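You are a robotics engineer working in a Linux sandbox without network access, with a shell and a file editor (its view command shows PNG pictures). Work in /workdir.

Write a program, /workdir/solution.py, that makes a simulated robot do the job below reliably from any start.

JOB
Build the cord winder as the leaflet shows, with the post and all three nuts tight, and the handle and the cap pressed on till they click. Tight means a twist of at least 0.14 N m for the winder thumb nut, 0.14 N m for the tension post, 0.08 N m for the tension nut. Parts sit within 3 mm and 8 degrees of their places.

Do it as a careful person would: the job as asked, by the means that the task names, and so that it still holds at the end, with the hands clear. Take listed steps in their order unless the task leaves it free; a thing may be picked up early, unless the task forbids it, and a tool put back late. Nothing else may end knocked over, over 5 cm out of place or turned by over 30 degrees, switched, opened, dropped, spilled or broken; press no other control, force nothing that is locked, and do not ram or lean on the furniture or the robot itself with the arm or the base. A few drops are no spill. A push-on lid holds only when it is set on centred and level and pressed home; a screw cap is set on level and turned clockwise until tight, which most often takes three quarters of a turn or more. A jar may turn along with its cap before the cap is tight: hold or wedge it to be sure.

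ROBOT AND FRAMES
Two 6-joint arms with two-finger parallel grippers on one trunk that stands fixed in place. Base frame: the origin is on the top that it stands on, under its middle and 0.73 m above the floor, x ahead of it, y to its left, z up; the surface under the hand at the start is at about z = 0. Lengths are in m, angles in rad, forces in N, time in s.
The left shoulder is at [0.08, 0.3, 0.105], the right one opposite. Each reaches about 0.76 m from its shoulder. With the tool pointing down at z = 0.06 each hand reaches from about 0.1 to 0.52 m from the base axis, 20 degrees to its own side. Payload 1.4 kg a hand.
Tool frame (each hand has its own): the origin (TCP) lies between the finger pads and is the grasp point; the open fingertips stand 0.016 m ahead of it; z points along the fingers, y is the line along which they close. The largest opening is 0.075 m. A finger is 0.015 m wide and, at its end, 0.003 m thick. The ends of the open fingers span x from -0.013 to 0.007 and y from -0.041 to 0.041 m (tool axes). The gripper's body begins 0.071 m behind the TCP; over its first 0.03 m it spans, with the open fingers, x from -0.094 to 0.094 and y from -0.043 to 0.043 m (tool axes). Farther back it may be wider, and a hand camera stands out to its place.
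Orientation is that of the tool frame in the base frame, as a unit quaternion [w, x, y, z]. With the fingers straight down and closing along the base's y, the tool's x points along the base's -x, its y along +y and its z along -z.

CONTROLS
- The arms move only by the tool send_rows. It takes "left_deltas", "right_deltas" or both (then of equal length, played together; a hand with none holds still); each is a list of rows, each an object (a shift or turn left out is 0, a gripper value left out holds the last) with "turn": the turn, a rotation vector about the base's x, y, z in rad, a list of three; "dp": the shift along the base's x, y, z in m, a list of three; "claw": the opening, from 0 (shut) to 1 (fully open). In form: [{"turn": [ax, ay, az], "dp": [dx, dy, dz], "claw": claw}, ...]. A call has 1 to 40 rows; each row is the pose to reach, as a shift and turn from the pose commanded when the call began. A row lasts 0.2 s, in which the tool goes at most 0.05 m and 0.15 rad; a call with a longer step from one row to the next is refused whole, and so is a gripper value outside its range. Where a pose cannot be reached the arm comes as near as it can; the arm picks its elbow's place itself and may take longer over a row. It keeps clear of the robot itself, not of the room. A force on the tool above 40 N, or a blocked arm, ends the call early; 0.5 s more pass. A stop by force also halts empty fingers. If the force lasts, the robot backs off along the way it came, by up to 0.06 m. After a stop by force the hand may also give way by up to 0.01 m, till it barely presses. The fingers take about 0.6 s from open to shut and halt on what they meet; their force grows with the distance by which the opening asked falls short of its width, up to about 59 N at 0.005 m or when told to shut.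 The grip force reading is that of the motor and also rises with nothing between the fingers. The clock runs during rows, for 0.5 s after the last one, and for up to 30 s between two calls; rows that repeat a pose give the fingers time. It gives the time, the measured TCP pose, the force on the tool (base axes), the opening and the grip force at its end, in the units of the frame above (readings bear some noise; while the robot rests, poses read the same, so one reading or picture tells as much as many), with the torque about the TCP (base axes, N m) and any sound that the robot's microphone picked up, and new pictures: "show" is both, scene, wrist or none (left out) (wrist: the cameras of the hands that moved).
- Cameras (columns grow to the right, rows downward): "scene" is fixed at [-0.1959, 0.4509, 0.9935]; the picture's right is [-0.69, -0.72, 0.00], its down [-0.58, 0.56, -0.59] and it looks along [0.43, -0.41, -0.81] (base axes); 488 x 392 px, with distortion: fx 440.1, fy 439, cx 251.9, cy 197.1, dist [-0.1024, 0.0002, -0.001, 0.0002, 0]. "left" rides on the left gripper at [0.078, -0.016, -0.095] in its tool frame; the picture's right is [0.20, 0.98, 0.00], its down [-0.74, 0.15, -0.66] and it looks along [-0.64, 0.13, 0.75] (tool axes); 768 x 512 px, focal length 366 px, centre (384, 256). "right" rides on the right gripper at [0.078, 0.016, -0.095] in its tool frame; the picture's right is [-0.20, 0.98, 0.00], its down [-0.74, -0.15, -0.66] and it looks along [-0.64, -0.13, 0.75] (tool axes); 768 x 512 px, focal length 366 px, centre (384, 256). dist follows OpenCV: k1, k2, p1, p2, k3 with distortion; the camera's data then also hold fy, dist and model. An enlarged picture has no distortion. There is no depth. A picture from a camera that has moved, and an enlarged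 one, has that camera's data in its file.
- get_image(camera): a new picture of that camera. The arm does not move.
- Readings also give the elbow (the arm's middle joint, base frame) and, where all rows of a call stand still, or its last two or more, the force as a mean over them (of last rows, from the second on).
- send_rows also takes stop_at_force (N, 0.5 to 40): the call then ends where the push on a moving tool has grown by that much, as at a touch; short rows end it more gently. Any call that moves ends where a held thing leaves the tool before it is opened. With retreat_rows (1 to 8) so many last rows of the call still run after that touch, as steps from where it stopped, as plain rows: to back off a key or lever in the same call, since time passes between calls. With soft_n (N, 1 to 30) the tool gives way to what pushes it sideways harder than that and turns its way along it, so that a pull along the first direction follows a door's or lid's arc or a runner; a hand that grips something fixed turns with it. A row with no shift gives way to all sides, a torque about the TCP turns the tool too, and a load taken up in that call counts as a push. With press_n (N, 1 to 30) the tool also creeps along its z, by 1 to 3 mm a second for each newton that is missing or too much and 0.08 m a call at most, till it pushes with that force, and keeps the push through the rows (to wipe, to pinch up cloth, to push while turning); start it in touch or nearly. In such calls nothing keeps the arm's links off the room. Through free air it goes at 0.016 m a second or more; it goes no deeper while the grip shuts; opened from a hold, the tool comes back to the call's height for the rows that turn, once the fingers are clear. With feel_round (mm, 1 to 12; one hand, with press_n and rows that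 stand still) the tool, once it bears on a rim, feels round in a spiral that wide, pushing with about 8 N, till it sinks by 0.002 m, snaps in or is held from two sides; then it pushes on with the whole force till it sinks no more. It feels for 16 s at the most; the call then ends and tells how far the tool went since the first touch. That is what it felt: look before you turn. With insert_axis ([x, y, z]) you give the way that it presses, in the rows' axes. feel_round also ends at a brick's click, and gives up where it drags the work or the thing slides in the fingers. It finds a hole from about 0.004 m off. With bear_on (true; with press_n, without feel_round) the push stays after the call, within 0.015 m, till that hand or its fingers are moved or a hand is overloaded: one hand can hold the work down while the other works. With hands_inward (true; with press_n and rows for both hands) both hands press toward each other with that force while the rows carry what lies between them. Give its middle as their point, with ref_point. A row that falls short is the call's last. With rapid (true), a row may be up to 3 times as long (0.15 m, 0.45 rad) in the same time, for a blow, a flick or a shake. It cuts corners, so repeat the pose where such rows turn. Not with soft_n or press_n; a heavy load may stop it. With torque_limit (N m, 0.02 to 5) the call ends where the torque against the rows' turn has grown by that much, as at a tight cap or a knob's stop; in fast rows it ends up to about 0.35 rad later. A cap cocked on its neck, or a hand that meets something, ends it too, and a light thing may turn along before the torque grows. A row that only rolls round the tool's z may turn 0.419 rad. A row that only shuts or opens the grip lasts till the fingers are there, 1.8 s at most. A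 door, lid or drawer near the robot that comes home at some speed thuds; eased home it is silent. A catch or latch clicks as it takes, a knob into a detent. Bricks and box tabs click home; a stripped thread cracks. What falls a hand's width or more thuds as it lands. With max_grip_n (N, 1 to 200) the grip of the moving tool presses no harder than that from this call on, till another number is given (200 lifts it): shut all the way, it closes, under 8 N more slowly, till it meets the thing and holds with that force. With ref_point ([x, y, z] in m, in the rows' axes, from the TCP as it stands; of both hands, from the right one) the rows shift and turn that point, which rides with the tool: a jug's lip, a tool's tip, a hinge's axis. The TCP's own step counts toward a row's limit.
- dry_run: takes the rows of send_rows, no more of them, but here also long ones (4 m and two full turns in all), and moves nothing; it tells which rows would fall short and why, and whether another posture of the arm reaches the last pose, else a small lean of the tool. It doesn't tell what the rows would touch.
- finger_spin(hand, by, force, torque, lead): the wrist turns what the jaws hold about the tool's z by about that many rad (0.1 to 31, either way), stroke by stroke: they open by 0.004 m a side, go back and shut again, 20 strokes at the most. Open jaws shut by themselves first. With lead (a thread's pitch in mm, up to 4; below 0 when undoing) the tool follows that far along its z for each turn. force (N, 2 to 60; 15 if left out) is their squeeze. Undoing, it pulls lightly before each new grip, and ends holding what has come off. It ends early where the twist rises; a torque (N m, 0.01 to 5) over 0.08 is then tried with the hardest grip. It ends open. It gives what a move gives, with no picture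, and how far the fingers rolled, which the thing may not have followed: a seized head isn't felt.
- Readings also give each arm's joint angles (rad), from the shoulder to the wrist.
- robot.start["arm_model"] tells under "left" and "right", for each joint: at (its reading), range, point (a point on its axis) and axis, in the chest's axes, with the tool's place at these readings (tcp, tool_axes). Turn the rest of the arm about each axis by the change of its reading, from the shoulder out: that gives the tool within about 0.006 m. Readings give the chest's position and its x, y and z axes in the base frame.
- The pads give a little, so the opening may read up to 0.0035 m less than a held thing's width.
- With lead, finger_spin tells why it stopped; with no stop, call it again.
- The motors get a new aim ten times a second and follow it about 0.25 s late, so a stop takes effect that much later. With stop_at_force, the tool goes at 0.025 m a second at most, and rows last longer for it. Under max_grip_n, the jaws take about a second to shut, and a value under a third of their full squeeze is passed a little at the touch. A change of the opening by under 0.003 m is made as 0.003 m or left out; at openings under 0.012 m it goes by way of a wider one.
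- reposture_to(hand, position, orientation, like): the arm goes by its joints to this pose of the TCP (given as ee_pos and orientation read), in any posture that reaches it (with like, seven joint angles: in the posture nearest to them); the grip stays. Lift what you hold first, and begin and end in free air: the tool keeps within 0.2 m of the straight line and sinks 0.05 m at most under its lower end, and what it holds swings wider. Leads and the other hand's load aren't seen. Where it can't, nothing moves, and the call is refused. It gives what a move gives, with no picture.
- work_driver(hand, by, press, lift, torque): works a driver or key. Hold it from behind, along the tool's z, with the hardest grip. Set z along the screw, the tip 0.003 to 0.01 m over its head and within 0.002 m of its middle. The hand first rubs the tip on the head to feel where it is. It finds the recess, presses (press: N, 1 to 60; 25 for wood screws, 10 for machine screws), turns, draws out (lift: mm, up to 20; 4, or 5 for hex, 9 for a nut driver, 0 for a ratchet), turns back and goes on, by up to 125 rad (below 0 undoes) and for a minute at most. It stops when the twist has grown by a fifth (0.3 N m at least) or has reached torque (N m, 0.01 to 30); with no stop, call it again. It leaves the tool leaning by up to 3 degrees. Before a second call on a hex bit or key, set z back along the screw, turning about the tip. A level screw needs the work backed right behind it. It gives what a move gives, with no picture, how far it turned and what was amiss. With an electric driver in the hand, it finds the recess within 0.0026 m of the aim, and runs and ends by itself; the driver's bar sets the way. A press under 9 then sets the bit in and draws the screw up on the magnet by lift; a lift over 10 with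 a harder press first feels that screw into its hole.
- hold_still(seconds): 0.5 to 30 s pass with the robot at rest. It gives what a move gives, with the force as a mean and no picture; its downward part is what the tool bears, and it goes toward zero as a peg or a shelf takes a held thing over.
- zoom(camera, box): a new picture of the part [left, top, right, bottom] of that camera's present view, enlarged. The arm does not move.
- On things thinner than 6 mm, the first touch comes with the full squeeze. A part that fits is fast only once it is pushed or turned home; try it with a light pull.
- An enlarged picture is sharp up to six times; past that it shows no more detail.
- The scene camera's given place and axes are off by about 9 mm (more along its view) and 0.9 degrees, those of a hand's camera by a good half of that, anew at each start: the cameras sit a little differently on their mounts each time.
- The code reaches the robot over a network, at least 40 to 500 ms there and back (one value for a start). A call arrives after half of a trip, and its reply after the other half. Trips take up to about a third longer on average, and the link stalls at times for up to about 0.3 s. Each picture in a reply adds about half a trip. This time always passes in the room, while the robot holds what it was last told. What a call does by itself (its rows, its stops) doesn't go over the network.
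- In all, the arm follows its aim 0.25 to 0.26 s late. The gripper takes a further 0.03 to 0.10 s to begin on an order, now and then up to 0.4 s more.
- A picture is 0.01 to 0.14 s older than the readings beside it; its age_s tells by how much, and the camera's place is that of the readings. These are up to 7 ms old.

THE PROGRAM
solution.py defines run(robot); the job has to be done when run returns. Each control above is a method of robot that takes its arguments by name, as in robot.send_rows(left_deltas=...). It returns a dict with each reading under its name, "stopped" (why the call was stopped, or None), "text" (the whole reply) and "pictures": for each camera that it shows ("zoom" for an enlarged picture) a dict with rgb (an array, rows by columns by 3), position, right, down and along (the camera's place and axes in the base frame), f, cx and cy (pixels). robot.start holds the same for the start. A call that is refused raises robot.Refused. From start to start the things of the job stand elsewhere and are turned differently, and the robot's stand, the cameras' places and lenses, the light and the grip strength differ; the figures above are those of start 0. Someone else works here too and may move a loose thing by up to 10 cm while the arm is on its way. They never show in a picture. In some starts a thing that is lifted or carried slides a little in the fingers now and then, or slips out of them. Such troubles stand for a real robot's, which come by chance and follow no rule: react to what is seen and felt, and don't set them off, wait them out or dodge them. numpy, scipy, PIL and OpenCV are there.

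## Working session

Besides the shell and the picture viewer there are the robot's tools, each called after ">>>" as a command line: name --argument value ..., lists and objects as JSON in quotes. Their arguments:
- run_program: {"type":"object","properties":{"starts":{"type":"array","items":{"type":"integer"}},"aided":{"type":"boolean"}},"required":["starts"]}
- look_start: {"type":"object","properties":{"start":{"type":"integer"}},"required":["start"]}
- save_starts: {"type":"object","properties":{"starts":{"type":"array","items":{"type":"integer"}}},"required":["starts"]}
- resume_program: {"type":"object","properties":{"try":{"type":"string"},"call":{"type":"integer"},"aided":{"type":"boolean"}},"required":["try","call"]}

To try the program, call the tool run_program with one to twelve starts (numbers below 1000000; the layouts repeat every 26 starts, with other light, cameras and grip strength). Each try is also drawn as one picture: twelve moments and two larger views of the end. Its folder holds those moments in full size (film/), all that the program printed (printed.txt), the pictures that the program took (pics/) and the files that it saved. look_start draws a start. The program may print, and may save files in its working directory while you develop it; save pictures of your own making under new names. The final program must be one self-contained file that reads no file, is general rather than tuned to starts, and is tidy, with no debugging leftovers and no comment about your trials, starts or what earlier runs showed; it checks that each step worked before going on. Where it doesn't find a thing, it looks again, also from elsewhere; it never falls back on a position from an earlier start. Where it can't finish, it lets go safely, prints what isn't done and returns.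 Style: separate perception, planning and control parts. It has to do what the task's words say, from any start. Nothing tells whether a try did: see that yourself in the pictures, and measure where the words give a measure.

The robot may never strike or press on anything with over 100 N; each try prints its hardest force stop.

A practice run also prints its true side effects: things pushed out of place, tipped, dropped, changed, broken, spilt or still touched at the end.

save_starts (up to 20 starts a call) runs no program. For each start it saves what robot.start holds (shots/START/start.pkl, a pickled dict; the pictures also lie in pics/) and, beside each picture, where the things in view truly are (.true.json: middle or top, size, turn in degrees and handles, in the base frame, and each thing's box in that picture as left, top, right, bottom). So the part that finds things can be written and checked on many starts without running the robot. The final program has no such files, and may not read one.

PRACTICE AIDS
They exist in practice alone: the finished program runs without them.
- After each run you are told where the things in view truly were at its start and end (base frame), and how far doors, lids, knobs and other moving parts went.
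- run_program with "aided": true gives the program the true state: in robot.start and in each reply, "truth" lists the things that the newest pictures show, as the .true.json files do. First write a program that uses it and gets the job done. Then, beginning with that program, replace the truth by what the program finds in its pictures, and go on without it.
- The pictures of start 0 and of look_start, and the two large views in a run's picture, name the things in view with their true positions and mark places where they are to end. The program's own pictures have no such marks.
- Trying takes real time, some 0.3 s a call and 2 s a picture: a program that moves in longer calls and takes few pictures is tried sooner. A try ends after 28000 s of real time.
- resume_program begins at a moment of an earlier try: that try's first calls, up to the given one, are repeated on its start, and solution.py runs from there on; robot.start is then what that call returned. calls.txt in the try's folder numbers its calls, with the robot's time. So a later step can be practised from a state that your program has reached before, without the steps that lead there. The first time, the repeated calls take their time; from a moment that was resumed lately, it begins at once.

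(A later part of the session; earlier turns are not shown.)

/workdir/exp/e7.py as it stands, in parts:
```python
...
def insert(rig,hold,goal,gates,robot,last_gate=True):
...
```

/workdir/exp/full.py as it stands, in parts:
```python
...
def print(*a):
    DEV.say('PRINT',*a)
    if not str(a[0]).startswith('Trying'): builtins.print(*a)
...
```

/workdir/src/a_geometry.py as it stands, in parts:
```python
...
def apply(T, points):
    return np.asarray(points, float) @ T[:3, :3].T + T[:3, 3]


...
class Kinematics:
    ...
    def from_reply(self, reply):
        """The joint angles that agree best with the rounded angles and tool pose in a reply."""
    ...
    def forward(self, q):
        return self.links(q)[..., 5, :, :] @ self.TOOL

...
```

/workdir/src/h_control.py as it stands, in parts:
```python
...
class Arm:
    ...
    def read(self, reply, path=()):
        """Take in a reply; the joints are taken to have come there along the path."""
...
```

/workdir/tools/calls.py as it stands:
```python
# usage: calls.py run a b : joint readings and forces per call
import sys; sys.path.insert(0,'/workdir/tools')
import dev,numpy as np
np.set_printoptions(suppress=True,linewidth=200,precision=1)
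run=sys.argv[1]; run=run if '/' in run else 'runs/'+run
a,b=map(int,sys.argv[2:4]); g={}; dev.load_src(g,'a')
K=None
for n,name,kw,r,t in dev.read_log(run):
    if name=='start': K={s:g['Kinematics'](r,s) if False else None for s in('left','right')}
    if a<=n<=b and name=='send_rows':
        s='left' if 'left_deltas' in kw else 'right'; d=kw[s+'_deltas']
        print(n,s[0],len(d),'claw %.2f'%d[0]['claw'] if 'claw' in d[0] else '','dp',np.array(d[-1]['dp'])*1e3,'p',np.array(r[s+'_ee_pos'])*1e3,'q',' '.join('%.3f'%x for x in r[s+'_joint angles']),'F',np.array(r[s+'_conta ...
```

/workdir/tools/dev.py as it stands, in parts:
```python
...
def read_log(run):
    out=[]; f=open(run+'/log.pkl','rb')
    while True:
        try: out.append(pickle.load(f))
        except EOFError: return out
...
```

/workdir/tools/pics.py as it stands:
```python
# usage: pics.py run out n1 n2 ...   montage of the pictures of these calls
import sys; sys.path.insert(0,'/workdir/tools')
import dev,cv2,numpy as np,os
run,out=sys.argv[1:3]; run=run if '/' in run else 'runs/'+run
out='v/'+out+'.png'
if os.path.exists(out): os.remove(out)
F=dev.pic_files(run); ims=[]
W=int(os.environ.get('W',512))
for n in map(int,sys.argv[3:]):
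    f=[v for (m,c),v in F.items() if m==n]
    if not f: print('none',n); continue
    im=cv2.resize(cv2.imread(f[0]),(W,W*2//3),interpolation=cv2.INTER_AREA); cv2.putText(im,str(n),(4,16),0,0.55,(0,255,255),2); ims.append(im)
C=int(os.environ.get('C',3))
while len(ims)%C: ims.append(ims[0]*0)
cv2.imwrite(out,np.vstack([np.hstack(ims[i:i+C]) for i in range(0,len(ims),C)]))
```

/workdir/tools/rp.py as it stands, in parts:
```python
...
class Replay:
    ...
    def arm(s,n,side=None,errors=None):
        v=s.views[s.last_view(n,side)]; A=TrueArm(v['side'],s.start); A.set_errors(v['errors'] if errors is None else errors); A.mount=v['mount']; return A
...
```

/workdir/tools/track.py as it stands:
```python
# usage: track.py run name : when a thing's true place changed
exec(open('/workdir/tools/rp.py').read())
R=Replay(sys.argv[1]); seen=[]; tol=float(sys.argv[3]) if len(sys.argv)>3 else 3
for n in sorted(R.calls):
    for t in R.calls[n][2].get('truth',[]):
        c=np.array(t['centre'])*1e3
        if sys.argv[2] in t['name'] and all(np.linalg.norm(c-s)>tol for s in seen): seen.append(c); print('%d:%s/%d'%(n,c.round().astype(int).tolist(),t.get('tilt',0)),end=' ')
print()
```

View /workdir/v/a.png

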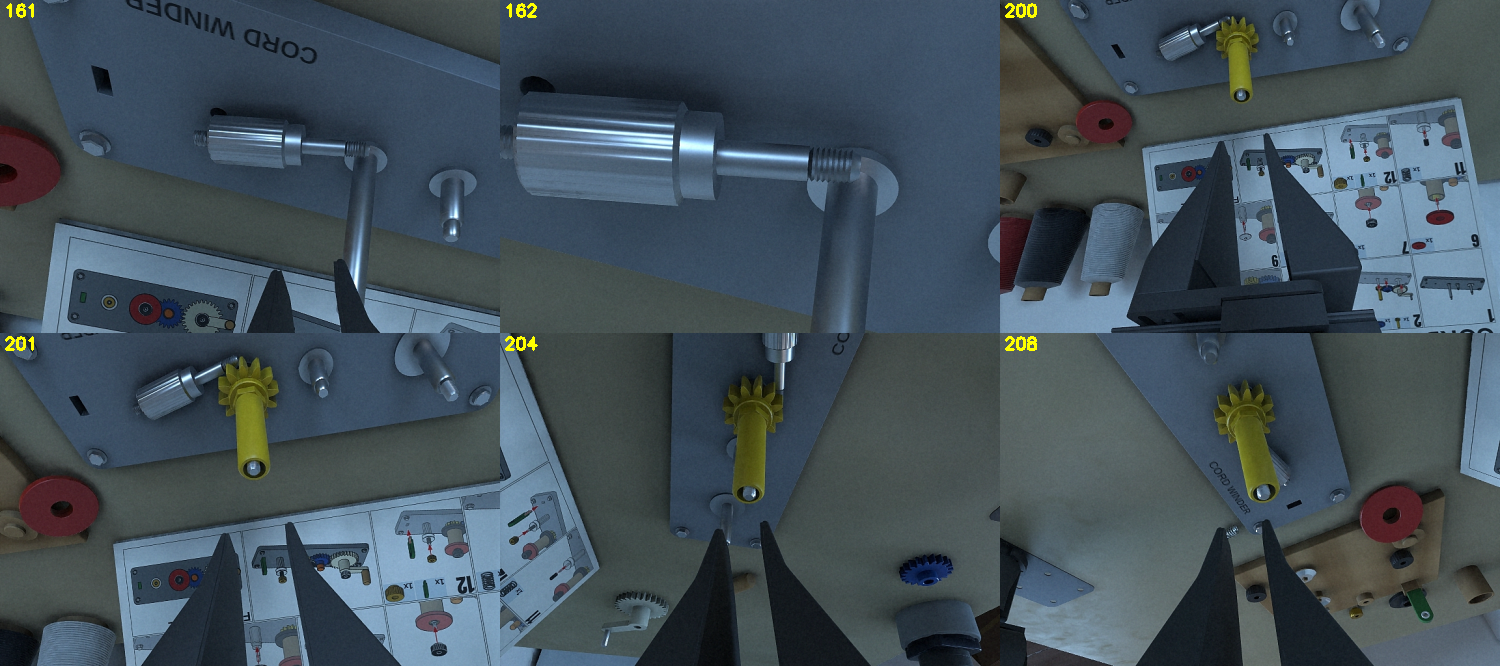

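```bash
cd /workdir && sed -n '7,210p' src/f_scanning.py; grep "found\|reject\|gone\|surveyed" runs/017_start31/log.txt | grep "post\|disc\|surveyed" | cut -c1-130 | head -30
```

```text
def grown(mask, pixels):
    """A mask widened by some pixels, or narrowed if they are fewer than none."""
    disc = cv2.getStructuringElement(cv2.MORPH_ELLIPSE, (2 * abs(int(pixels)) + 1,) * 2)
    return (cv2.dilate if pixels > 0 else cv2.erode)(mask.astype(np.uint8), disc) > 0


def tones_against_table(view):
    """A view's tones less those of the table; the grey fingers tell what the table looks like in this light."""
    tones = view.picture.tones()
    fingers = grown(view.picture.paint(np.zeros(tones.shape[:2], np.uint8), *view.hand_parts[0]), -4)
    table, samples = np.median(tones[fingers], axis=0) + np.float32([0.74, 0.12, 0.28]), tones[::6, ::6].reshape(-1, 3)
    for reach in (0.1, 0.06):
        near = samples[np.linalg.norm((samples - table) * [0.2, 1, 1], axis=1) < reach]
        table = np.median(near, axis=0) if len(near) > 200 else table
    return tones - table


def even_ground(tones, region, tone, leeway):
    """Where in a region the tones are those of a ground that changes only slowly about a tone."""
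    def near(reference, reach):
        away = tones - reference
        return region & (np.hypot(away[..., 1], away[..., 2]) < reach * leeway) & (away[..., 0] > -0.7) & (away[..., 0] < 0.6)

    weights = near(tone, 1.4).astype(np.float32)[..., None]
    sums = cv2.blur(np.concatenate([tones * weights, weights], -1), (81, 81))
    return near((sums[..., :3] + 0.02 * tone) / (sums[..., 3:] + 0.02), 1.0)


@functools.lru_cache(2)
def face_and_features(mesh):
    """The top face of the plate or the board, and what stands on it."""
    slab, *features = mesh.solids
    return Mesh(np.concatenate([slab[2:] - [0, 0, 0.1], slab[2:]])[[1, 0, 2, 3]]), Mesh(*features, *[LETTERING] * (mesh is PLATE))


class Scan:
    """A wide view, taken apart into bare ground, known things and what is strange."""

    def __init__(self, view):
        self.view, self.tones = view, tones_against_table(view)
        self.hand = view.hand_mask(view.picture, 7)
        slopes = sum(cv2.Sobel(self.tones, cv2.CV_32F, *order, scale=1 / 8) ** 2 for order in ((1, 0), (0, 1))).sum(-1)
        self.sharp = slopes > 0.035 ** 2 + 12 * np.median(slopes[::4, ::4])
        self.table = grown(grown(even_ground(self.tones, ~self.hand, np.zeros(3, np.float32), 0.07) & ~self.sharp, -3), 3)
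        self.known = self.strange = np.zeros_like(self.hand)
        self.colours = {}

    def outline(self, mesh, T):
        return self.view.picture.paint(np.zeros(self.hand.shape, np.uint8), mesh, inv(self.view.camera) @ T) > 0

    def coloured(self, kind):
        """Where the picture has the colour of a kind of part."""
        if kind.tone.tobytes() not in self.colours:
            hues, hue = self.tones[..., 1:], kind.tone[1:]
            away = hues - np.clip(hues @ hue / (hue @ hue), 1, 1.3)[..., None] * hue
            alike = np.hypot(away[..., 0], away[..., 1]) < 0.09 + 0.3 * np.linalg.norm(hue)
            self.colours[kind.tone.tobytes()] = alike & (np.abs(self.tones[..., 0] - kind.tone[0]) < 0.6) & ~self.table
        return self.colours[kind.tone.tobytes()]

    def scale(self, point):
        """Pixels to a metre at a point."""
        return self.view.picture.f / max(apply(inv(self.view.camera), point)[2], 0.05)

    def bare_on(self, fixture):
        """Where the plate or the board shows as it is, with nothing on it."""
        margin = 2 + 2.5 * MM * self.scale(fixture.middle)
        face, features = (self.outline(mesh, fixture.pose) for mesh in face_and_features(fixture.mesh))
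        inside = grown(face, -margin) & ~grown(features, margin) & ~self.hand
        rest = grown(self.outline(fixture.mesh, fixture.pose), margin) & ~inside
        if inside.sum() < 200:
            return rest
        tone = np.median(self.tones[inside], axis=0)
        hues, hue = self.tones[..., 1:], tone[1:]
        away = hues - np.clip(hues @ hue / (hue @ hue), 0, 1)[..., None] * hue
        return even_ground(self.tones, inside, tone, 0.1) & ~self.sharp | rest & (np.hypot(away[..., 0], away[..., 1]) < 0.13)

    def hidden(self, things):
        """What the hand, its arm and the tall fixtures hide."""
        mask = self.outline(UPPER_ARM, self.view.arm.links(self.view.q)[1])
        for thing in things:
            if thing.mesh in (SHOULDER, POLE, LEAFLET, CONE, FOLDED_ARM):
                mask |= self.outline(thing.mesh, thing.pose)
        return grown(mask, 6) | self.hand

    def explain(self, part):
        """Strike a part off what is strange."""
        self.known = self.known | grown(self.outline(part.mesh, part.pose), 3 + 3.5 * MM * self.scale(part.middle))
        self.strange = self.strange & ~self.known

    def compare(self, things, tabletop):
        """Mark as strange what none of the things explains; tabletop holds the search grid's cells on the table."""
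        for thing in things:
            if thing.kind:
                self.explain(thing)
            elif thing.mesh in (PLATE, BOARD):
                self.known = self.known | self.bare_on(thing)
        ground = self.view.on_level(np.indices(self.hand.shape[::-1]).T, 5 * MM)
        strange = tabletop[SEARCH_GRID.index(ground)] & ~self.table & ~self.hidden(things) & ~self.known
        self.strange = grown(grown(grown(strange, 2), -4), 2)

    def plain(self, part, things):
        """Where a part is not hidden by the hand or by another thing."""
        covers = [self.outline(mesh, self.view.camera @ T) for mesh, T in hiding(self.view, things, part.middle, part.mesh.size)
                  if mesh not in (PLATE, BOARD) and np.linalg.norm(apply(T, mesh.centre)) < self.distance(part.middle) + 20 * MM]
        return ~self.hand & ~np.any(covers, axis=0)

    def distance(self, point):
        return np.linalg.norm(point - self.view.camera[:3, 3])

    def lacks(self, part, things):
        """Whether the place of a part is in plain view and has nothing of its colour."""
        if self.distance(part.middle) > 0.5 or not self.view.picture.contains(self.view.pixels(part.middle), 25):
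            return False
        place = grown(self.outline(part.mesh, part.pose), 6 * MM * self.scale(part.middle))
        plain = place & self.plain(part, things) & ~self.hidden(things)
        return plain.sum() > 0.8 * place.sum() and (plain & self.coloured(part.kind)).sum() < 0.03 * place.sum()

    def has_colour(self, part, things):
        """Whether what can be seen of a fitted part has its colour."""
        inside = self.outline(part.mesh, part.pose) & self.plain(part, [thing for thing in things if thing.middle[2] > part.middle[2]])
        DEV.say('  colour', inside.sum(), self.coloured(part.kind)[inside].mean() if inside.any() else 0)  #DEV
        return inside.any() and self.coloured(part.kind)[inside].mean() > 0.25

    def leads(self, blob):
        """The kinds of part that a patch of the picture may show, each with the point at which to look for it."""
        found = {}
        for kind in dict.fromkeys(KIT):
            piece = (blob & self.coloured(kind)).astype(np.float32)
            left, top, width, height = cv2.boundingRect(piece.astype(np.uint8))
            scale = self.scale(self.view.on_level([left + width / 2, top + height / 2], 10 * MM))
            if piece.sum() > (0.12 * kind.mesh.size ** 2 + 10e-6) * scale ** 2 and max(width, height) < 0.17 * scale:
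                pixel = cv2.minMaxLoc(cv2.stackBlur(piece, (2 * int(1.3 * kind.mesh.size * scale) + 1,) * 2))[3]
                found[kind] = self.view.on_level(pixel, 5 * MM + kind.mesh.centre[2] / 2)
        return found

    def bears_out(self, part):
        """Whether a fitted part fills a strange patch of its own colour that ends at its outline."""
        inside, scale = self.outline(part.mesh, part.pose) & ~self.hand, self.scale(part.middle)
        around = grown(inside, 4 + 5 * MM * scale) & ~grown(inside, 2 + 1.5 * MM * scale)
        coloured = self.coloured(part.kind)
        if not inside.any():
            return False
        DEV.share = np.array([coloured[inside].mean(), self.strange[inside].mean(), (coloured & ~self.known)[around].mean()])  #DEV
        filled = coloured[inside].mean() > 0.4 and self.strange[inside].mean() > (0.3 if part.kind in (HANDLE, CORE) else 0.55)
        return filled and (coloured & ~self.known)[around].mean() < 0.3


def blobs_of(mask):
    """The connected patches of a mask, the largest first."""
    count, labels, stats, _ = cv2.connectedComponentsWithStats(mask.astype(np.uint8))
    return [labels == i for i in sorted(range(1, count), key=lambda i: -stats[i, cv2.CC_STAT_AREA])[:30]]


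def tabletop_of(bare):
    """The cells of the search grid that lie on the table, from those that were seen bare."""
    patches = blobs_of(grown(grown(bare, -2), 2))
    cells = np.argwhere(np.any([patch for patch in patches if patch.sum() > 0.2 * patches[0].sum()], axis=0))
    hull = cv2.convexHull(cells[:, ::-1].astype(np.int32))
    return grown(cv2.fillConvexPoly(np.zeros(bare.shape, np.uint8), hull, 1), -2)


def possible_cones(stand, bare, tabletop):
    """The foremost places beside the leaflet at which cones of cord may stand, as the table was not seen bare there."""
    covered = (ndimage.distance_transform_edt(~bare) * SEARCH_GRID.pitch > 41 * MM) & grown(tabletop, 30)
    cones = []
    for x in np.r_[-625:-264:30, 265:720:20]:
        points = apply(stand, lattice([x], np.arange(-15, 110, 5), [0]) * MM)
        cones += [upright(*point[:2]) for point in points[covered[SEARCH_GRID.index(points)]][:1]]
    return cones


def likely_parts(view, picture, leads, things, guesses):
    """Of the kinds that the leads name, those that fit an enlarged picture, the one that explains most of it first."""
    fits = [(fit, kind) for kind, point in leads.items()
            for fit in search_part(view, picture, kind, point, 9 * MM + 0.4 * kind.mesh.size, things, guesses)[:1]]
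    fits = sorted((item for item in fits if item[0].support > 0.35 and item[0].visible > 0.7), key=lambda item: -item[0].evidence)
    DEV.fits = {kind: fit for fit, kind in fits}  #DEV
    return [Thing(kind.mesh, view.camera @ fit.pose, kind) for fit, kind in fits]


class Poll:
    """How a part lies, as several views tell it."""

    def __init__(self, kind):
        self.kind, self.votes = kind, []

    def alike(self, a, b):
        agreement = a[:3, 2] @ b[:3, 2]
        return (abs(agreement) if self.kind.reversible else agreement) > 0.95 and (self.kind is not CRANK or a[:3, 0] @ b[:3, 0] > 0.95)

    def add(self, view, fits, weight):
        fresh = []
        for fit in fits:
            T = view.camera @ fit.pose
            if fit.support > 0.33 and not any(self.alike(T, other) for other, _ in fresh):
                fresh.append((T, weight * (fit.support - 0.27) * max(fit.evidence, 0) / max(fits[0].evidence, 1e-9)))
        self.votes += fresh

    def result(self):
        """The likeliest pose, and by how much it leads."""
        totals = [sum(weight for other, weight in self.votes if self.alike(T, other)) + 1e-3 * own for T, own in self.votes]
        best = self.votes[int(np.argmax(totals))][0]
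        rivals = [total for (T, _), total in zip(self.votes, totals) if not self.alike(T, best)]
        return best @ self.kind.flip if self.kind.reversible and best[2, 2] < 0 else best, max(totals) - max(rivals, default=0.0)
  57   reject tension post [ 340.3 -312.    23. ] tilt 90 sup 0.54 vis 1.00 [0.9  0.47 0.03] rest
  57   found tension disc [ 334.7 -295.    26.3] tilt 73 sup 0.43 vis 1.00 [0.95 0.65 0.15] lean
  61   reject tension post [ 340.2 -312.    22.9] tilt 90 sup 0.52 vis 0.89 [0.9  0.18 0.02] rest
  61   reject tension disc [ 335.2 -322.7   27. ] tilt 103 sup 0.44 vis 1.00 [0.97 0.27 0.13] lean
  67   found tension disc [ 317.7 -558.5   23.9] tilt 179 sup 0.76 vis 1.00 [0.8 1.  0. ] rest
  68   found tension disc [ 317.5 -493.4   20. ] tilt 1 sup 0.73 vis 1.00 [0.79 0.99 0.  ] rest
  71   reject tension post [ 337.9 -311.    25.1] tilt 88 sup 0.54 vis 0.99 [0.78 0.28 0.01] rest
  97   reject tension post [ 339.9 -309.    23. ] tilt 90 sup 0.68 vis 0.90 [0.92 0.31 0.01] rest
  97   reject tension post [ 339.9 -309.    23.1] tilt 90 sup 0.68 vis 0.90 [0.92 0.31 0.01] lean
 100   reject tension post [ 339.  -309.8   23. ] tilt 90 sup 0.56 vis 0.86 [0.86 0.33 0.01] rest
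 100   reject tension post [ 339.  -309.7   22.9] tilt 90 sup 0.53 vis 0.86 [0.86 0.33 0.01] lean
 118   reject tension post [ 339.1 -308.9   23. ] tilt 85 sup 0.75 vis 0.81 [0.89 0.27 0.01] rest
 118   reject tension post [ 339.7 -309.6   23. ] tilt 90 sup 0.64 vis 0.80 [0.89 0.27 0.01] lean
 130   reject tension post [ 341.1 -311.5   23.9] tilt 106 sup 0.55 vis 0.71 [0.84 0.35 0.01] lean
 157 surveyed; missing ['reel core', 'tension post'] 15 cpu 154
 161   reject tension post [ 340.6 -309.6   23.1] tilt 90 sup 0.63 vis 0.89 [0.86 0.32 0.01] rest
 161   reject tension post [ 341.9 -311.    22.4] tilt 102 sup 0.55 vis 0.78 [0.86 0.32 0.01] lean
```

```bash
cd /workdir && cat > tools/fstat.py <<'E'
import sys,re,glob; sys.path.insert(0,'/workdir/tools')
import dev,numpy as np,pickle,os
rows=[]
for r in sys.argv[1:]:
  for d in sorted(glob.glob('/workdir/runs/%s*'%r)):
    L=dev.read_log(d); T={}; cur={}
    for n,name,kw,rep,t in L:
        if name.startswith('note'): continue
        if rep.get('truth'):
            for nm in {t['name'] for t in rep['truth']}:
                new=[np.array(t['centre']) for t in rep['truth'] if t['name']==nm]
                cur[nm]=new+(cur.get(nm,[])[:3] if nm in('tension disc','winder thumb nut') else [])
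        T[n]=dict(cur)
    for l in open(d+'/log.txt'):
        m=re.match(r' *(\d+) +(found|reject) (.*?) \[(.*?)\] tilt (\d+) sup (\S+) vis (\S+) \[(.*?)\] (\w+)',l)
        if m:
            n=int(m.group(1)); k=m.group(3); p=np.array(m.group(4).split(),float)/1e3
            nm='winder thumb nut' if k=='thumb nut' else k
            c=T[n].get(nm,[])+T[max(T)].get(nm,[])*0
            dist=min([np.linalg.norm(p-x) for x in c],default=9)
            rows.append((d[-11:],n,m.group(2),k,dist<0.024,float(m.group(6)),*map(float,m.group(8).split()),m.group(9),int(m.group(5)),(p*1e3).round().tolist()))
pickle.dump(rows,open('/tmp/fstat.pkl','wb'))
print('false accepted'); [print(' ',*r[:2],*r[3:4],*r[5:]) for r in rows if r[2]=='found' and not r[4]]
print('true rejected', sum(r[2]=='reject' and r[4] for r in rows), 'of', sum(r[4] for r in rows))
print('false rejected with sup>0.5'); [print(' ',*r[:2],*r[3:4],*r[5:]) for r in rows if r[2]=='reject' and not r[4] and r[5]>0.5 and r[6]>0.4 and r[7]>0.15 and r[8]<0.3]
import collections
D=collections.defaultdict(list)
for r in rows:
    if r[2]=='found' and r[4]: D[r[3],r[9]].append(r[5])
for k,v in sorted(D.items()): print(k,len(v),np.sort(v)[:5])
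E
python tools/fstat.py 016 017 | cut -c1-150
```

```text
false accepted
  /016_start3 989 tension nut 0.39 0.5 0.72 0.0 rest 90 [391.0, -411.0, 10.0]
  /016_start3 1071 tension post 0.36 0.87 0.8 0.29 rest 91 [396.0, -326.0, 26.0]
  /016_start3 1162 tension nut 0.41 0.82 0.58 0.14 rest 90 [437.0, -396.0, 10.0]
  /016_start3 1685 idler cap 0.4 0.59 0.89 0.12 rest 90 [421.0, -424.0, 9.0]
  017_start31 57 tension disc 0.43 0.95 0.65 0.15 lean 73 [335.0, -295.0, 26.0]
  017_start35 76 reel core 0.51 0.71 0.33 0.03 rest 89 [236.0, -364.0, 29.0]
  017_start36 71 drive flange 0.6 0.8 1.0 0.0 rest 1 [719.0, -238.0, 5.0]
  017_start36 72 tension post 0.48 0.81 1.0 0.0 rest 90 [427.0, -401.0, 9.0]
  017_start36 73 cord guide 0.66 0.75 0.92 0.0 rest 0 [640.0, -294.0, 41.0]
  017_start36 74 thumb nut 0.68 0.8 1.0 0.0 rest 1 [360.0, -361.0, 6.0]
  017_start38 56 tension post 0.52 0.85 1.0 0.0 rest 90 [301.0, -720.0, 9.0]
  017_start38 57 tension disc 0.7 0.79 0.99 0.0 rest 1 [282.0, -508.0, 20.0]
  017_start38 58 tension disc 0.79 0.87 1.0 0.0 rest 179 [279.0, -573.0, 24.0]
  017_start38 59 thumb nut 0.6 0.9 1.0 0.0 rest 17 [172.0, -546.0, 8.0]
  017_start38 61 tension spring 0.57 0.85 0.99 0.0 rest 0 [349.0, -474.0, 19.0]
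  017_start38 66 drive flange 0.66 0.9 1.0 0.0 rest 0 [432.0, -369.0, 5.0]
  017_start38 69 cord guide 0.89 0.76 0.93 0.0 rest 0 [392.0, -640.0, 41.0]
  017_start38 70 thumb nut 0.61 0.67 0.58 0.0 rest 0 [389.0, -675.0, 7.0]
  017_start38 84 tension nut 0.66 0.8 1.0 0.0 rest 0 [537.0, -571.0, 6.0]
true rejected 21 of 246
false rejected with sup>0.5
  017_start31 71 drive flange 0.52 0.5 0.37 0.02 lean 131 [325.0, -331.0, 37.0]
('cord guide', 'rest') 14 [0.76 0.85 0.88 0.89 0.89]
('crank handle', 'rest') 15 [0.49 0.5  0.55 0.57 0.58]
('crank wheel', 'rest') 18 [0.36 0.68 0.69 0.7  0.71]
('drive flange', 'rest') 13 [0.41 0.46 0.49 0.56 0.64]
('idler cap', 'rest') 15 [0.47 0.7  0.72 0.73 0.73]
('idler gear', 'rest') 14 [0.52 0.68 0.74 0.75 0.75]
('reel core', 'rest') 13 [0.7  0.75 0.76 0.76 0.77]
('reel pinion', 'rest') 14 [0.55 0.68 0.68 0.68 0.69]
('tension disc', 'rest') 26 [0.48 0.53 0.55 0.57 0.63]
('tension nut', 'rest') 16 [0.49 0.49 0.51 0.55 0.57]
('tension post', 'rest') 12 [0.37 0.46 0.47 0.5  0.52]
('tension spring', 'rest') 15 [0.35 0.38 0.4  0.4  0.42]
('thumb nut', 'rest') 25 [0.41 0.43 0.45 0.46 0.49]
('top flange', 'rest') 15 [0.71 0.82 0.86 0.86 0.88]
```

```bash
cd /workdir && F='riddle\| search \|stroke\|twist \|board sup\|colour'; echo "== 32"; sed -n '/STEP crank handle/,$p' runs/017_start32/log.txt | grep -v "$F" | cut -c1-150 | head -32; echo "== 35"; sed -n '/STEP reel core/,$p' runs/017_start35/log.txt | grep -v "$F" | cut -c1-150 | head -42
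```

```text
== 32
 232 STEP crank handle t 486 cpu 118
 235  inspect crank handle left [235.4 -65.9   9.4] 90/z0/0.75/1.00 90/z0/0.58/0.22 90/z0/0.58/0.22 173/z0/0.36/0.03 9/z1/0.35/0.02 lead 0.41
 235  plan inf None 
 235  shove crank handle right [-73.6  42.5   0. ] 14.0
 239   refit sup 0.62 [ 0.3 -1.7 -0.1] doubt 1.6 err 2.9
 242   touch below 1.6 0.57 [-1.2 -2.1  7.4]
 249   gone crank handle [161.2 -23.8  10.9]
 250   found crank handle [201.8 -26.5  12.6] tilt 86 sup 0.62 vis 1.00 [0.99 0.99 0.  ] rest
 253  inspect crank handle right [201.8 -26.5  12.6] 86/z2/0.66/1.00 92/z1/0.70/0.47 92/z1/0.69/0.47 lead 0.19
 253  plan 8.8 ('right', 41) 
 256   refit sup 0.53 [-0.5  1.3 -1. ] doubt 1.7 err 3.6
 258 PRINT Trying again, as the fingers met something over the crank handle
 264  inspect crank handle right [202.6 -27.5  12.1] 90/z0/0.51/1.00 90/z0/0.51/1.00 90/z0/0.54/0.51 lead 0.10
 268  inspect crank handle right [200.3 -24.    9.5] 89/z1/0.74/1.00 89/z0/0.65/0.28 89/z0/0.65/0.28 lead 0.46
 268  plan 12.6 ('right', 97) layover
 271   refit sup 0.61 [-1.1  0.2 -1.4] doubt 1.5 err 3.5
 273 PRINT Trying again, as the fingers met something over the crank handle
 279  inspect crank handle right [202.3 -25.9  10. ] 90/z-0/0.55/1.00 90/z-0/0.55/1.00 92/z1/0.61/0.48 13/z1/0.33/0.02 170/z0/0.31/-0.19 lead 0.12
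 282  inspect crank handle right [200.4 -24.2   9.2] 89/z1/0.74/1.00 89/z0/0.67/0.29 89/z0/0.67/0.29 lead 0.48
 282  plan 10.9 ('right', 59) 
 285   refit sup 0.68 [-0.97  0.11  0.21] doubt 1.6 err 3.3
 288 PRINT Trying again, as the fingers met something over the crank handle
 294  inspect crank handle right [201.8 -26.3  10.1] 86/z1/0.69/1.00 86/z1/0.69/1.00 91/z-0/0.68/0.49 lead 0.22
 294  plan 13.0 ('right', 41) 
 297   refit sup 0.54 [0.7 1.5 0.3] doubt 1.7 err 3.7
 300 PRINT Trying again, as the fingers met something over the crank handle
 306  inspect crank handle right [202.3 -24.6  11.2] 90/z0/0.49/1.00 90/z0/0.49/1.00 91/z1/0.60/0.63 lead 0.01
 310  inspect crank handle right [200.2 -24.5   9.4] 89/z1/0.73/1.00 89/z0/0.67/0.30 89/z0/0.67/0.30 lead 0.35
 310  plan 12.8 ('left', 105) layover
 314   refit sup 0.74 [-0.28  0.94 -0.64] doubt 1.7 err 3.1
 317 PRINT Trying again, as the fingers met something over the crank handle
 323  inspect crank handle left [202.3 -24.9   9.9] 89/z0/0.75/1.00 89/z0/0.65/0.27 89/z0/0.65/0.27 10/z0/0.29/-0.11 180/z-0/0.27/-0.23 lead 0.38
== 35
 605 STEP reel core t 1212 cpu 206
 609  inspect reel core right [ 236.2 -363.9   29.3] 69/z13/0.51/1.00 105/z2/0.32/-0.05 69/z15/0.31/-0.09 90/z12/0.14/-1.20 90/z12/0.13/-1.23 lead 0.2
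 609  plan 4.2 ('right', 33) 
 612   refit sup 0.21 [-18.6 -12.3  -6.4] doubt 1.2 err 2.2
 612 PRINT Trying again, as the reel core is not where it was
 618   found tension disc [ 219.7 -381.8   21.8] tilt 0 sup 0.67 vis 0.91 [0.84 0.77 0.  ] rest
 619  inspect reel core right [ 235.7 -356.5   36.4] 73/z11/0.54/1.00 66/z11/0.21/-0.56 66/z11/0.21/-0.56 90/z12/0.13/-0.89 90/z12/0.11/-1.05 lead 0.2
 619  plan 4.3 ('right', 28) 
 622   refit sup 0.12 [-8.3  5.6 -1.6] doubt 1.1 err 2.2
 622 PRINT Trying again, as the reel core is not where it was
 628  inspect reel core right [ 230.7 -372.2   33.5] 90/z12/0.31/1.00 90/z12/0.30/1.53 66/z12/0.14/15.07 90/z12/0.09/15.26 52/z8/0.13/17.18 none
 632  inspect reel core right [ 230.7 -372.2   33.5] 70/z2/0.42/1.00 77/z6/0.23/-1.42 90/z12/0.15/-2.40 22/z-1/0.15/-2.46 90/z12/0.15/-2.65 lead 0.15
 632  plan 6.1 ('right', 62) 
 636   refit sup 0.19 [-16.3  -1.9 -14. ] doubt 1.2 err 2.5
 636 PRINT Trying again, as the reel core is not where it was
 642  inspect reel core right [ 232.8 -362.8   25.5] 60/z10/0.55/1.00 65/z14/0.33/0.00 65/z14/0.33/0.00 60/z11/0.28/-0.13 90/z12/0.15/-0.77 lead 0.28
 642  plan 4.0 ('right', 28) 
 645   refit sup 0.12 [5.  5.8 1.1] doubt 1.2 err 2.0
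 645 PRINT Trying again, as the reel core is not where it was
 651  inspect reel core right [ 218.3 -380.3   35.1] 90/z12/0.12/1.00 25/z20/0.16/1.14 90/z12/0.11/1.16 78/z11/0.14/1.17 90/z12/0.08/1.18 none
 654  inspect reel core right [ 218.3 -380.3   35.1] 60/z11/0.52/1.00 61/z8/0.29/-0.15 83/z13/0.15/-1.15 90/z12/0.13/-1.20 90/z12/0.07/-1.55 lead 0.25
 654  plan 7.0 ('right', 52) 
 657   refit sup 0.09 [ 5.7 -3.   7.3] doubt 1.2 err 2.3
 657 PRINT Trying again, as the reel core is not where it was
 663  inspect reel core right [ 217.1 -380.6   36.3] 90/z12/0.13/1.00 14/z19/0.18/1.03 92/z13/0.16/1.07 90/z12/0.13/1.08 26/z20/0.16/1.14 none
 666  inspect reel core right [ 217.1 -380.6   36.3] 61/z8/0.56/1.00 61/z11/0.53/0.73 88/z2/0.16/-0.49 88/z2/0.16/-0.49 82/z13/0.17/-0.70 lead 0.29
 666  plan 9.9 ('right', 16) 
 669   refit sup 0.13 [ 8.7 -9.4  7.4] doubt 1.1 err 2.3
 669 PRINT Trying again, as the reel core is not where it was
 675  inspect reel core right [ 201.5 -378.3   33.6] 89/z12/0.53/1.00 91/z11/0.51/0.89 91/z11/0.51/0.89 lead 0.26
 675  plan 10.2 ('right', 56) 
 676 PRINT Trying again, as the right arm was stopped: out of reach
 678 PRINT Trying again, as the right arm cannot reach that far
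 680 PRINT Trying again, as the right arm cannot reach that far
 682 PRINT Trying again, as the right arm cannot reach that far
 684 PRINT Trying again, as the right arm cannot reach that far
 686 PRINT Trying again, as the right arm cannot reach that far
 688 PRINT Trying again, as the right arm cannot reach that far
 690 PRINT Trying again, as the right arm cannot reach that far
 692 PRINT Trying again, as the right arm cannot reach that far
 694 PRINT Trying again, as the right arm cannot reach that far
 694 PRINT Not done: reel core, top flange, thumb nut on the reel, tension post, lower tension disc, upper tension disc, tension spring, cord guide, t
```

```bash
cd /workdir && W=500 C=3 python tools/pics.py 017_start35 a 607 609 611 619 642 675; W=500 C=3 python tools/pics.py 017_start32 b 234 252 255 270 284 313; python tools/calls.py 017_start32 256 259 | cut -c1-200;  python tools/calls.py 017_start32 271 274 | cut -c1-200; python tools/calls.py 017_start32 285 289 | cut -c1-200;  python tools/calls.py 017_start32 314 318 | cut -c1-200; python tools/track.py 017_start35 "reel core"; python tools/track.py 017_start32 "crank handle"
```

```text
257 r 5  dp [ -9.3  15.1 -13.1] p [207.8 -47.9  33.6] q 0.731 0.007 0.000 2.285 0.627 0.784 -1.204 F [ 0.2 -0.6  0.6] gap 26.0  
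258 r 5  dp [  2.2  -1.6 -16.9] p [207.3 -48.2  29.9] q 0.719 0.012 0.000 2.306 0.597 0.761 -1.189 F [ 1.  -6.1 11.8] gap 25.6  
259 r 1  dp [ 1.1  0.9 14.9] p [207.6 -48.6  30.6] q 0.717 0.012 0.000 2.304 0.600 0.761 -1.189 F [-0.5 -0.4  2.7] gap 26.0  
272 r 5  dp [  2.   -3.5 -20.2] p [200.2 -32.6  37.9] q 1.253 0.394 0.000 1.747 1.133 1.686 -0.777 F [0.7 0.1 0.2] gap 26.0  
273 r 5  dp [ -0.3  -0.2 -16.9] p [200.3 -32.2  31.2] q 1.260 0.401 0.000 1.765 1.107 1.698 -0.773 F [-1.5  1.5  7.6] gap 25.9  
274 r 1  dp [ 1.3  1.4 14.1] p [199.8 -33.   32.3] q 1.262 0.400 0.000 1.765 1.112 1.700 -0.773 F [-1.7  2.2  3.2] gap 25.9  
286 r 5  dp [ -5.6   8.3 -19.7] p [207.7 -42.2  33.5] q 0.634 0.089 0.000 2.302 0.703 1.051 1.754 F [ 0.7 -0.6  0.7] gap 26.0  
287 r 1  dp [1.9 3.2 4.7] p [209.2 -40.7  34.1] q 0.634 0.089 0.000 2.302 0.693 1.045 1.752 F [-0.6 -0.5  0.7] gap 26.0  
288 r 5  dp [ -2.3  -3.3 -21.5] p [209.4 -40.5  31.1] q 0.628 0.096 0.000 2.316 0.667 1.033 1.754 F [-0.2 -6.7 10.5] gap 25.7  
289 r 1  dp [ 3.4  2.  17. ] p [210.1 -40.7  32.2] q 0.625 0.094 0.000 2.314 0.670 1.031 1.752 F [-0.5 -0.3 -0.3] gap 26.0  
315 l 5  dp [  4.   -3.3 -20.4] p [201.7 -23.7  40.1] q 1.166 0.267 0.000 1.852 0.749 1.623 0.138 F [-1.1 -1.1  0.3] gap 26.2  
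316 l 1  dp [-0.6 -4.1  5.9] p [200.7 -25.4  40.6] q 1.168 0.265 0.000 1.852 0.742 1.618 0.138 F [ 0.3 -1.8 -0.4] gap 26.2  
317 l 5  dp [ -1.8   3.1 -23. ] p [199.4 -24.8  31.2] q 1.171 0.271 0.000 1.887 0.702 1.620 0.140 F [-2.   1.9  8.4] gap 26.2  
318 l 1  dp [ 0.2 -0.9 13.8] p [199.5 -24.9  32.2] q 1.171 0.269 0.000 1.885 0.703 1.620 0.138 F [ 0.4 -0.8  2.9] gap 26.2  
12:[198, -578, 17]/90 
0:[233, -66, 9]/89 244:[201, -26, 9]/89 
```

View /workdir/v/a.png

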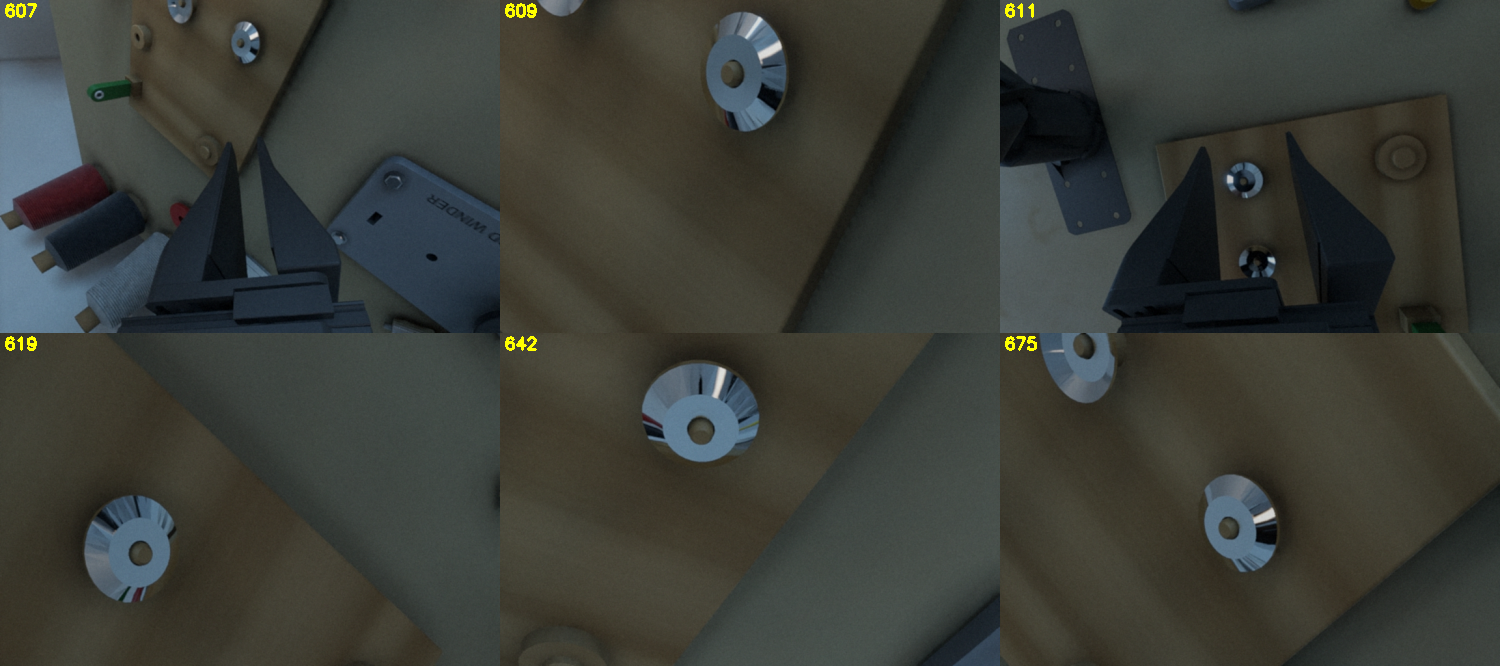

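View /workdir/v/b.png

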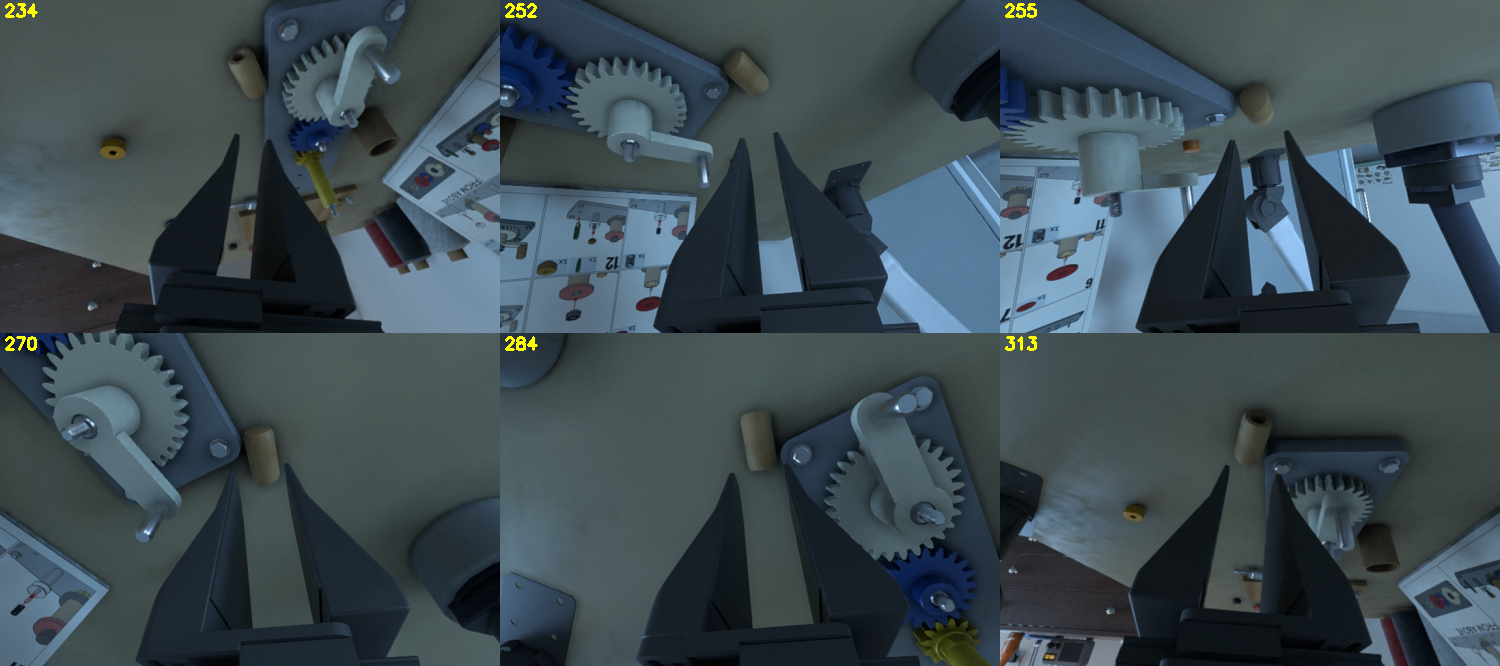

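```bash
cd /workdir && cat > /tmp/t.py <<'E'
exec(open('/workdir/tools/rp.py').read())
np.set_printoptions(precision=3)
for run,n in (('017_start29',290),('017_start35',676)):
    R=Replay(run); name,kw,r=R.calls[n]; print(r['text'][:420])
    A=R.arm(n,'right'); K=A.kinematics; q=K.from_reply(r)
    g=apply(K.forward(q),K.GUARD[:,:3])-K.origin
    print(q,'guards',g*1e3,(np.linalg.norm(np.maximum(g,[-9,-9,0]),axis=1)-K.GUARD[:,3])*1e3,'tcp',K.forward(q)[:3,3], 'lim',(q-K.lower).min(),(K.upper-q).min())
E
python /tmp/t.py; cat tools/oor.py | head -30; grep -n "POLE\|SHOULDER\|ARM_SPHERES\|def hand_spheres" -A3 src/c_models.py | head -70
```

```text
clock: 582.5
left_ee_pos: [0.1988, 0.3006, 0.1708]
left_orientation: [0.073, 0.002, 0.997, 0.001]
left_contact_force: [0.3, 0.0, 1.4]
left_moment: [0.04, -0.01, 0.01]
left_finger_gap: 0.0149
left_finger_force: 0.1
left_joint angles: [0.0, -0.449, 0.0, 1.969, 1.475, 1.573, -0.005]
left_elbow: [-0.0343, 0.3, 0.343]
right_ee_pos: [0.0086, -0.1752, 0.0319]
right_orientation: [-0.085, -0.377, 0.922, -0.023]
right_contact_
[ 1.556 -0.274  0.911 -0.527  0.138 -0.771] guards [[ -26.958  147.76   -38.304]
 [-102.118   92.966   33.102]
 [ -81.121   71.548   32.464]
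 [ -15.639  158.151  -14.621]] [22.199 52.009 22.932 22.922] tcp [ 0.009 -0.175  0.032] lim 1.2618221375895888 0.49203904849254243
clock: 1346.8
left_ee_pos: [0.2004, 0.2996, 0.1703]
left_orientation: [0.072, -0.002, 0.997, 0.0]
left_contact_force: [-0.2, -0.7, 0.2]
left_moment: [-0.01, -0.03, 0.02]
left_finger_gap: 0.0248
left_finger_force: 0.0
left_joint angles: [0.002, -0.44, 0.0, 1.967, 1.471, 1.573, 0.005]
left_elbow: [-0.032, 0.3001, 0.3441]
right_ee_pos: [0.1591, -0.3415, 0.1024]
right_orientation: [-0.113, -0.07, 0.981, -0.14]
right_cont
[ 0.066 -0.295  0.688 -0.161 -0.281  0.045] guards [[133.259 -27.028  28.299]
 [ 42.277  -8.014  99.788]
 [ 47.371 -36.537 107.563]
 [149.123 -18.292  49.956]] [10.886 18.67  33.08  22.329] tcp [ 0.159 -0.342  0.102] lim 1.2408677432038313 0.1257632882661159
exec(open('/workdir/tools/rp.py').read())
np.set_printoptions(precision=2)
for run in sys.argv[1:]:
    R=Replay(run); last=-100
    for n,(name,kw,r) in R.calls.items():
        if not isinstance(r,dict): continue
        for k,v in r.items():
            if 'out of reach' in k or 'leant' in k:
                side='left' if 'left' in k else 'right'
                if n-last>12 or 'other arm' in str(v) or 'leant' in k or 'posture' in str(v):
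                    K=Kinematics(side,R.start); O=Kinematics('left' if side=='right' else 'right',R.start)
                    print(run,n,side,k[:30] if 'leant' in k else '',str(v)[:150],K.from_reply(r),'other',O.from_reply(r))
                last=n
print(K.lower,K.upper)
42:def hand_spheres(gap):
43-    """Spheres (x, y, z, radius) that fill the hand, with a margin that grows away from the fingertips."""
44-    spheres = []
45-    for z in (14.5, 11.5, 7.5, 2, -5, -13, -22, -32, -43, -54):
--
62:ARM_SPHERES = {1: np.array([(20, 0, z, 50) for z in (130, 200, 264)]) * MM,
63-               2: np.array([(x, 0, 324, 45) for x in (60, 120, 190, 265)]) * MM,
64-               3: np.array([(x, 0, 250, 38) for x in (305, 335)]) * MM}
65-UPPER_ARM = Mesh(*[cylinder(55, z, z + 30, 12, (20, 0)) for z in range(0, 300, 30)])
--
67:SHOULDER = Mesh(box(-45, 44, -104, 104, 0, 8), cylinder(48, 0, 140))
68:POLE = Mesh(cylinder(56, 0, 25), cylinder(30, 0, 1000))
69-
70-PLATE_TOP, WASHER_TOP = 14, 16
71-CRANK_X, IDLER_X, REEL_X, POST_X, SLOT_X = -101, -40.5, 0, 62.4, 106.5
```

```bash
cd /workdir && F='riddle\| search \|stroke\|twist \|board sup\|colour'; sed -n '/STEP drive flange/,$p' runs/017_start36/log.txt | grep -v "$F" | cut -c1-130 | head -48
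```

```text
 457 STEP drive flange t 906 cpu 132
 460  inspect drive flange right [ 719.3 -237.5    5.3] 0/z-1/0.69/1.00 180/z-0/0.37/0.08 lead 0.42
 460  plan inf None 
 463  inspect tension spring right [ 660.7 -218.2    6.9] 1/z4/0.65/1.00 90/z-0/0.39/0.28 lead 0.35
 463  aside tension spring right 37
 466   refit sup 0.69 [5.3 1.9 5. ] doubt 2.7 err 7.0
 466 PRINT Trying again, as the right arm cannot reach that far
 471   gone cord guide [ 640.4 -294.1   41. ]
 472   found cord guide [ 662.6 -287.9   48.9] tilt 1 sup 0.85 vis 1.00 [0.75 0.99 0.  ] rest
 473  inspect drive flange right [ 724.  -235.2    5.3] 180/z0/0.42/1.00 43/z6/0.27/-1.23 44/z6/0.27/-1.27 166/z3/0.21/-1.61 165/z
 473  plan inf None 
 476  inspect cord guide right [ 662.6 -287.9   48.9] 0/z12/0.74/1.00 0/z12/0.74/1.00 2/z15/0.65/0.63 82/z18/0.55/0.33 79/z-0/0.19
 476  aside cord guide right 52
 479   refit sup 0.90 [-5.8 -2.6  4.4] doubt 2.7 err 2.1
 483   touch below 26.2 None [ 3.7 -1.   1.1]
 484   closed gap 7.4 of 8.0 [ 0.36  0.95 -0.62] [1.  0.3 1.1]
 489   load sup 0.63 [ 1.1 -0.9 -0.4  2.5  0.6  1.2]
 497   gone tension spring [ 687.3 -213.5   11.8]
 498   found tension spring [ 663.8 -218.5    6.9] tilt 0 sup 0.40 vis 1.00 [0.9 1.  0. ] rest
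 499  inspect drive flange right [ 742.8 -228.9    5.9] 0/z-0/0.72/1.00 180/z-0/0.32/-0.02 lead 0.45
 499  plan inf None 
 502  inspect tension spring right [ 663.8 -218.5    6.9] 1/z4/0.62/1.00 90/z-0/0.38/0.23 lead 0.33
 502  aside tension spring right 41
 505   refit sup 0.70 [1.1 1.2 2.9] doubt 2.7 err 6.9
 505 PRINT Trying again, as the right arm cannot reach that far
 511  inspect drive flange right [ 725.9 -236.2    5.6] 175/z5/0.48/1.00 lead 0.21
 511  plan inf None 
 511  shove drive flange right [-22.5  39.    0. ] 52.0
 514   refit sup 0.54 [-1.8  5.4 -5.4] doubt 3.0 err 1.3
 516 PRINT Trying again, as the fingers met something over the drive flange
 522  inspect drive flange right [ 738.3 -226.6    6.9] 1/z4/0.73/1.00 180/z-0/0.68/0.74 90/z-0/0.22/-0.27 lead 0.16
 522  plan inf None 
 525  inspect tension spring right [ 680.4 -211.    11.3] 1/z7/0.61/1.00 90/z2/0.39/0.28 92/z3/0.38/0.25 lead 0.30
 525  aside tension spring right 41
 528   refit sup 0.69 [-4.4 -0.4  0.3] doubt 2.7 err 6.7
 528 PRINT Trying again, as the right arm cannot reach that far
 534  inspect drive flange right [ 733.  -233.8    9.6] 2/z9/0.71/1.00 179/z4/0.68/0.66 lead 0.17
 534  plan inf None 
 534  shove drive flange right [-22.5  39.    0. ] 52.0
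 538   refit sup 0.64 [-4.1 -0.5 -2.2] doubt 3.0 err 1.3
 541 PRINT Trying again, as the fingers met something over the drive flange
 548  inspect drive flange right [ 738.2 -230.8   13.9] 2/z11/0.69/1.00 178/z5/0.69/0.71 90/z-0/0.31/-0.05 lead 0.12
 548  plan inf None 
 548  shove drive flange right [-22.5  39.    0. ] 52.0
 552   refit sup 0.64 [-6.  -1.4 -3.3] doubt 3.1 err 1.3
 555 PRINT Trying again, as the fingers met something over the drive flange
 562  inspect drive flange right [ 738.7 -230.8   14.4] 2/z11/0.70/1.00 178/z5/0.67/0.67 90/z-0/0.33/-0.00 lead 0.16
 562  plan inf None 
```

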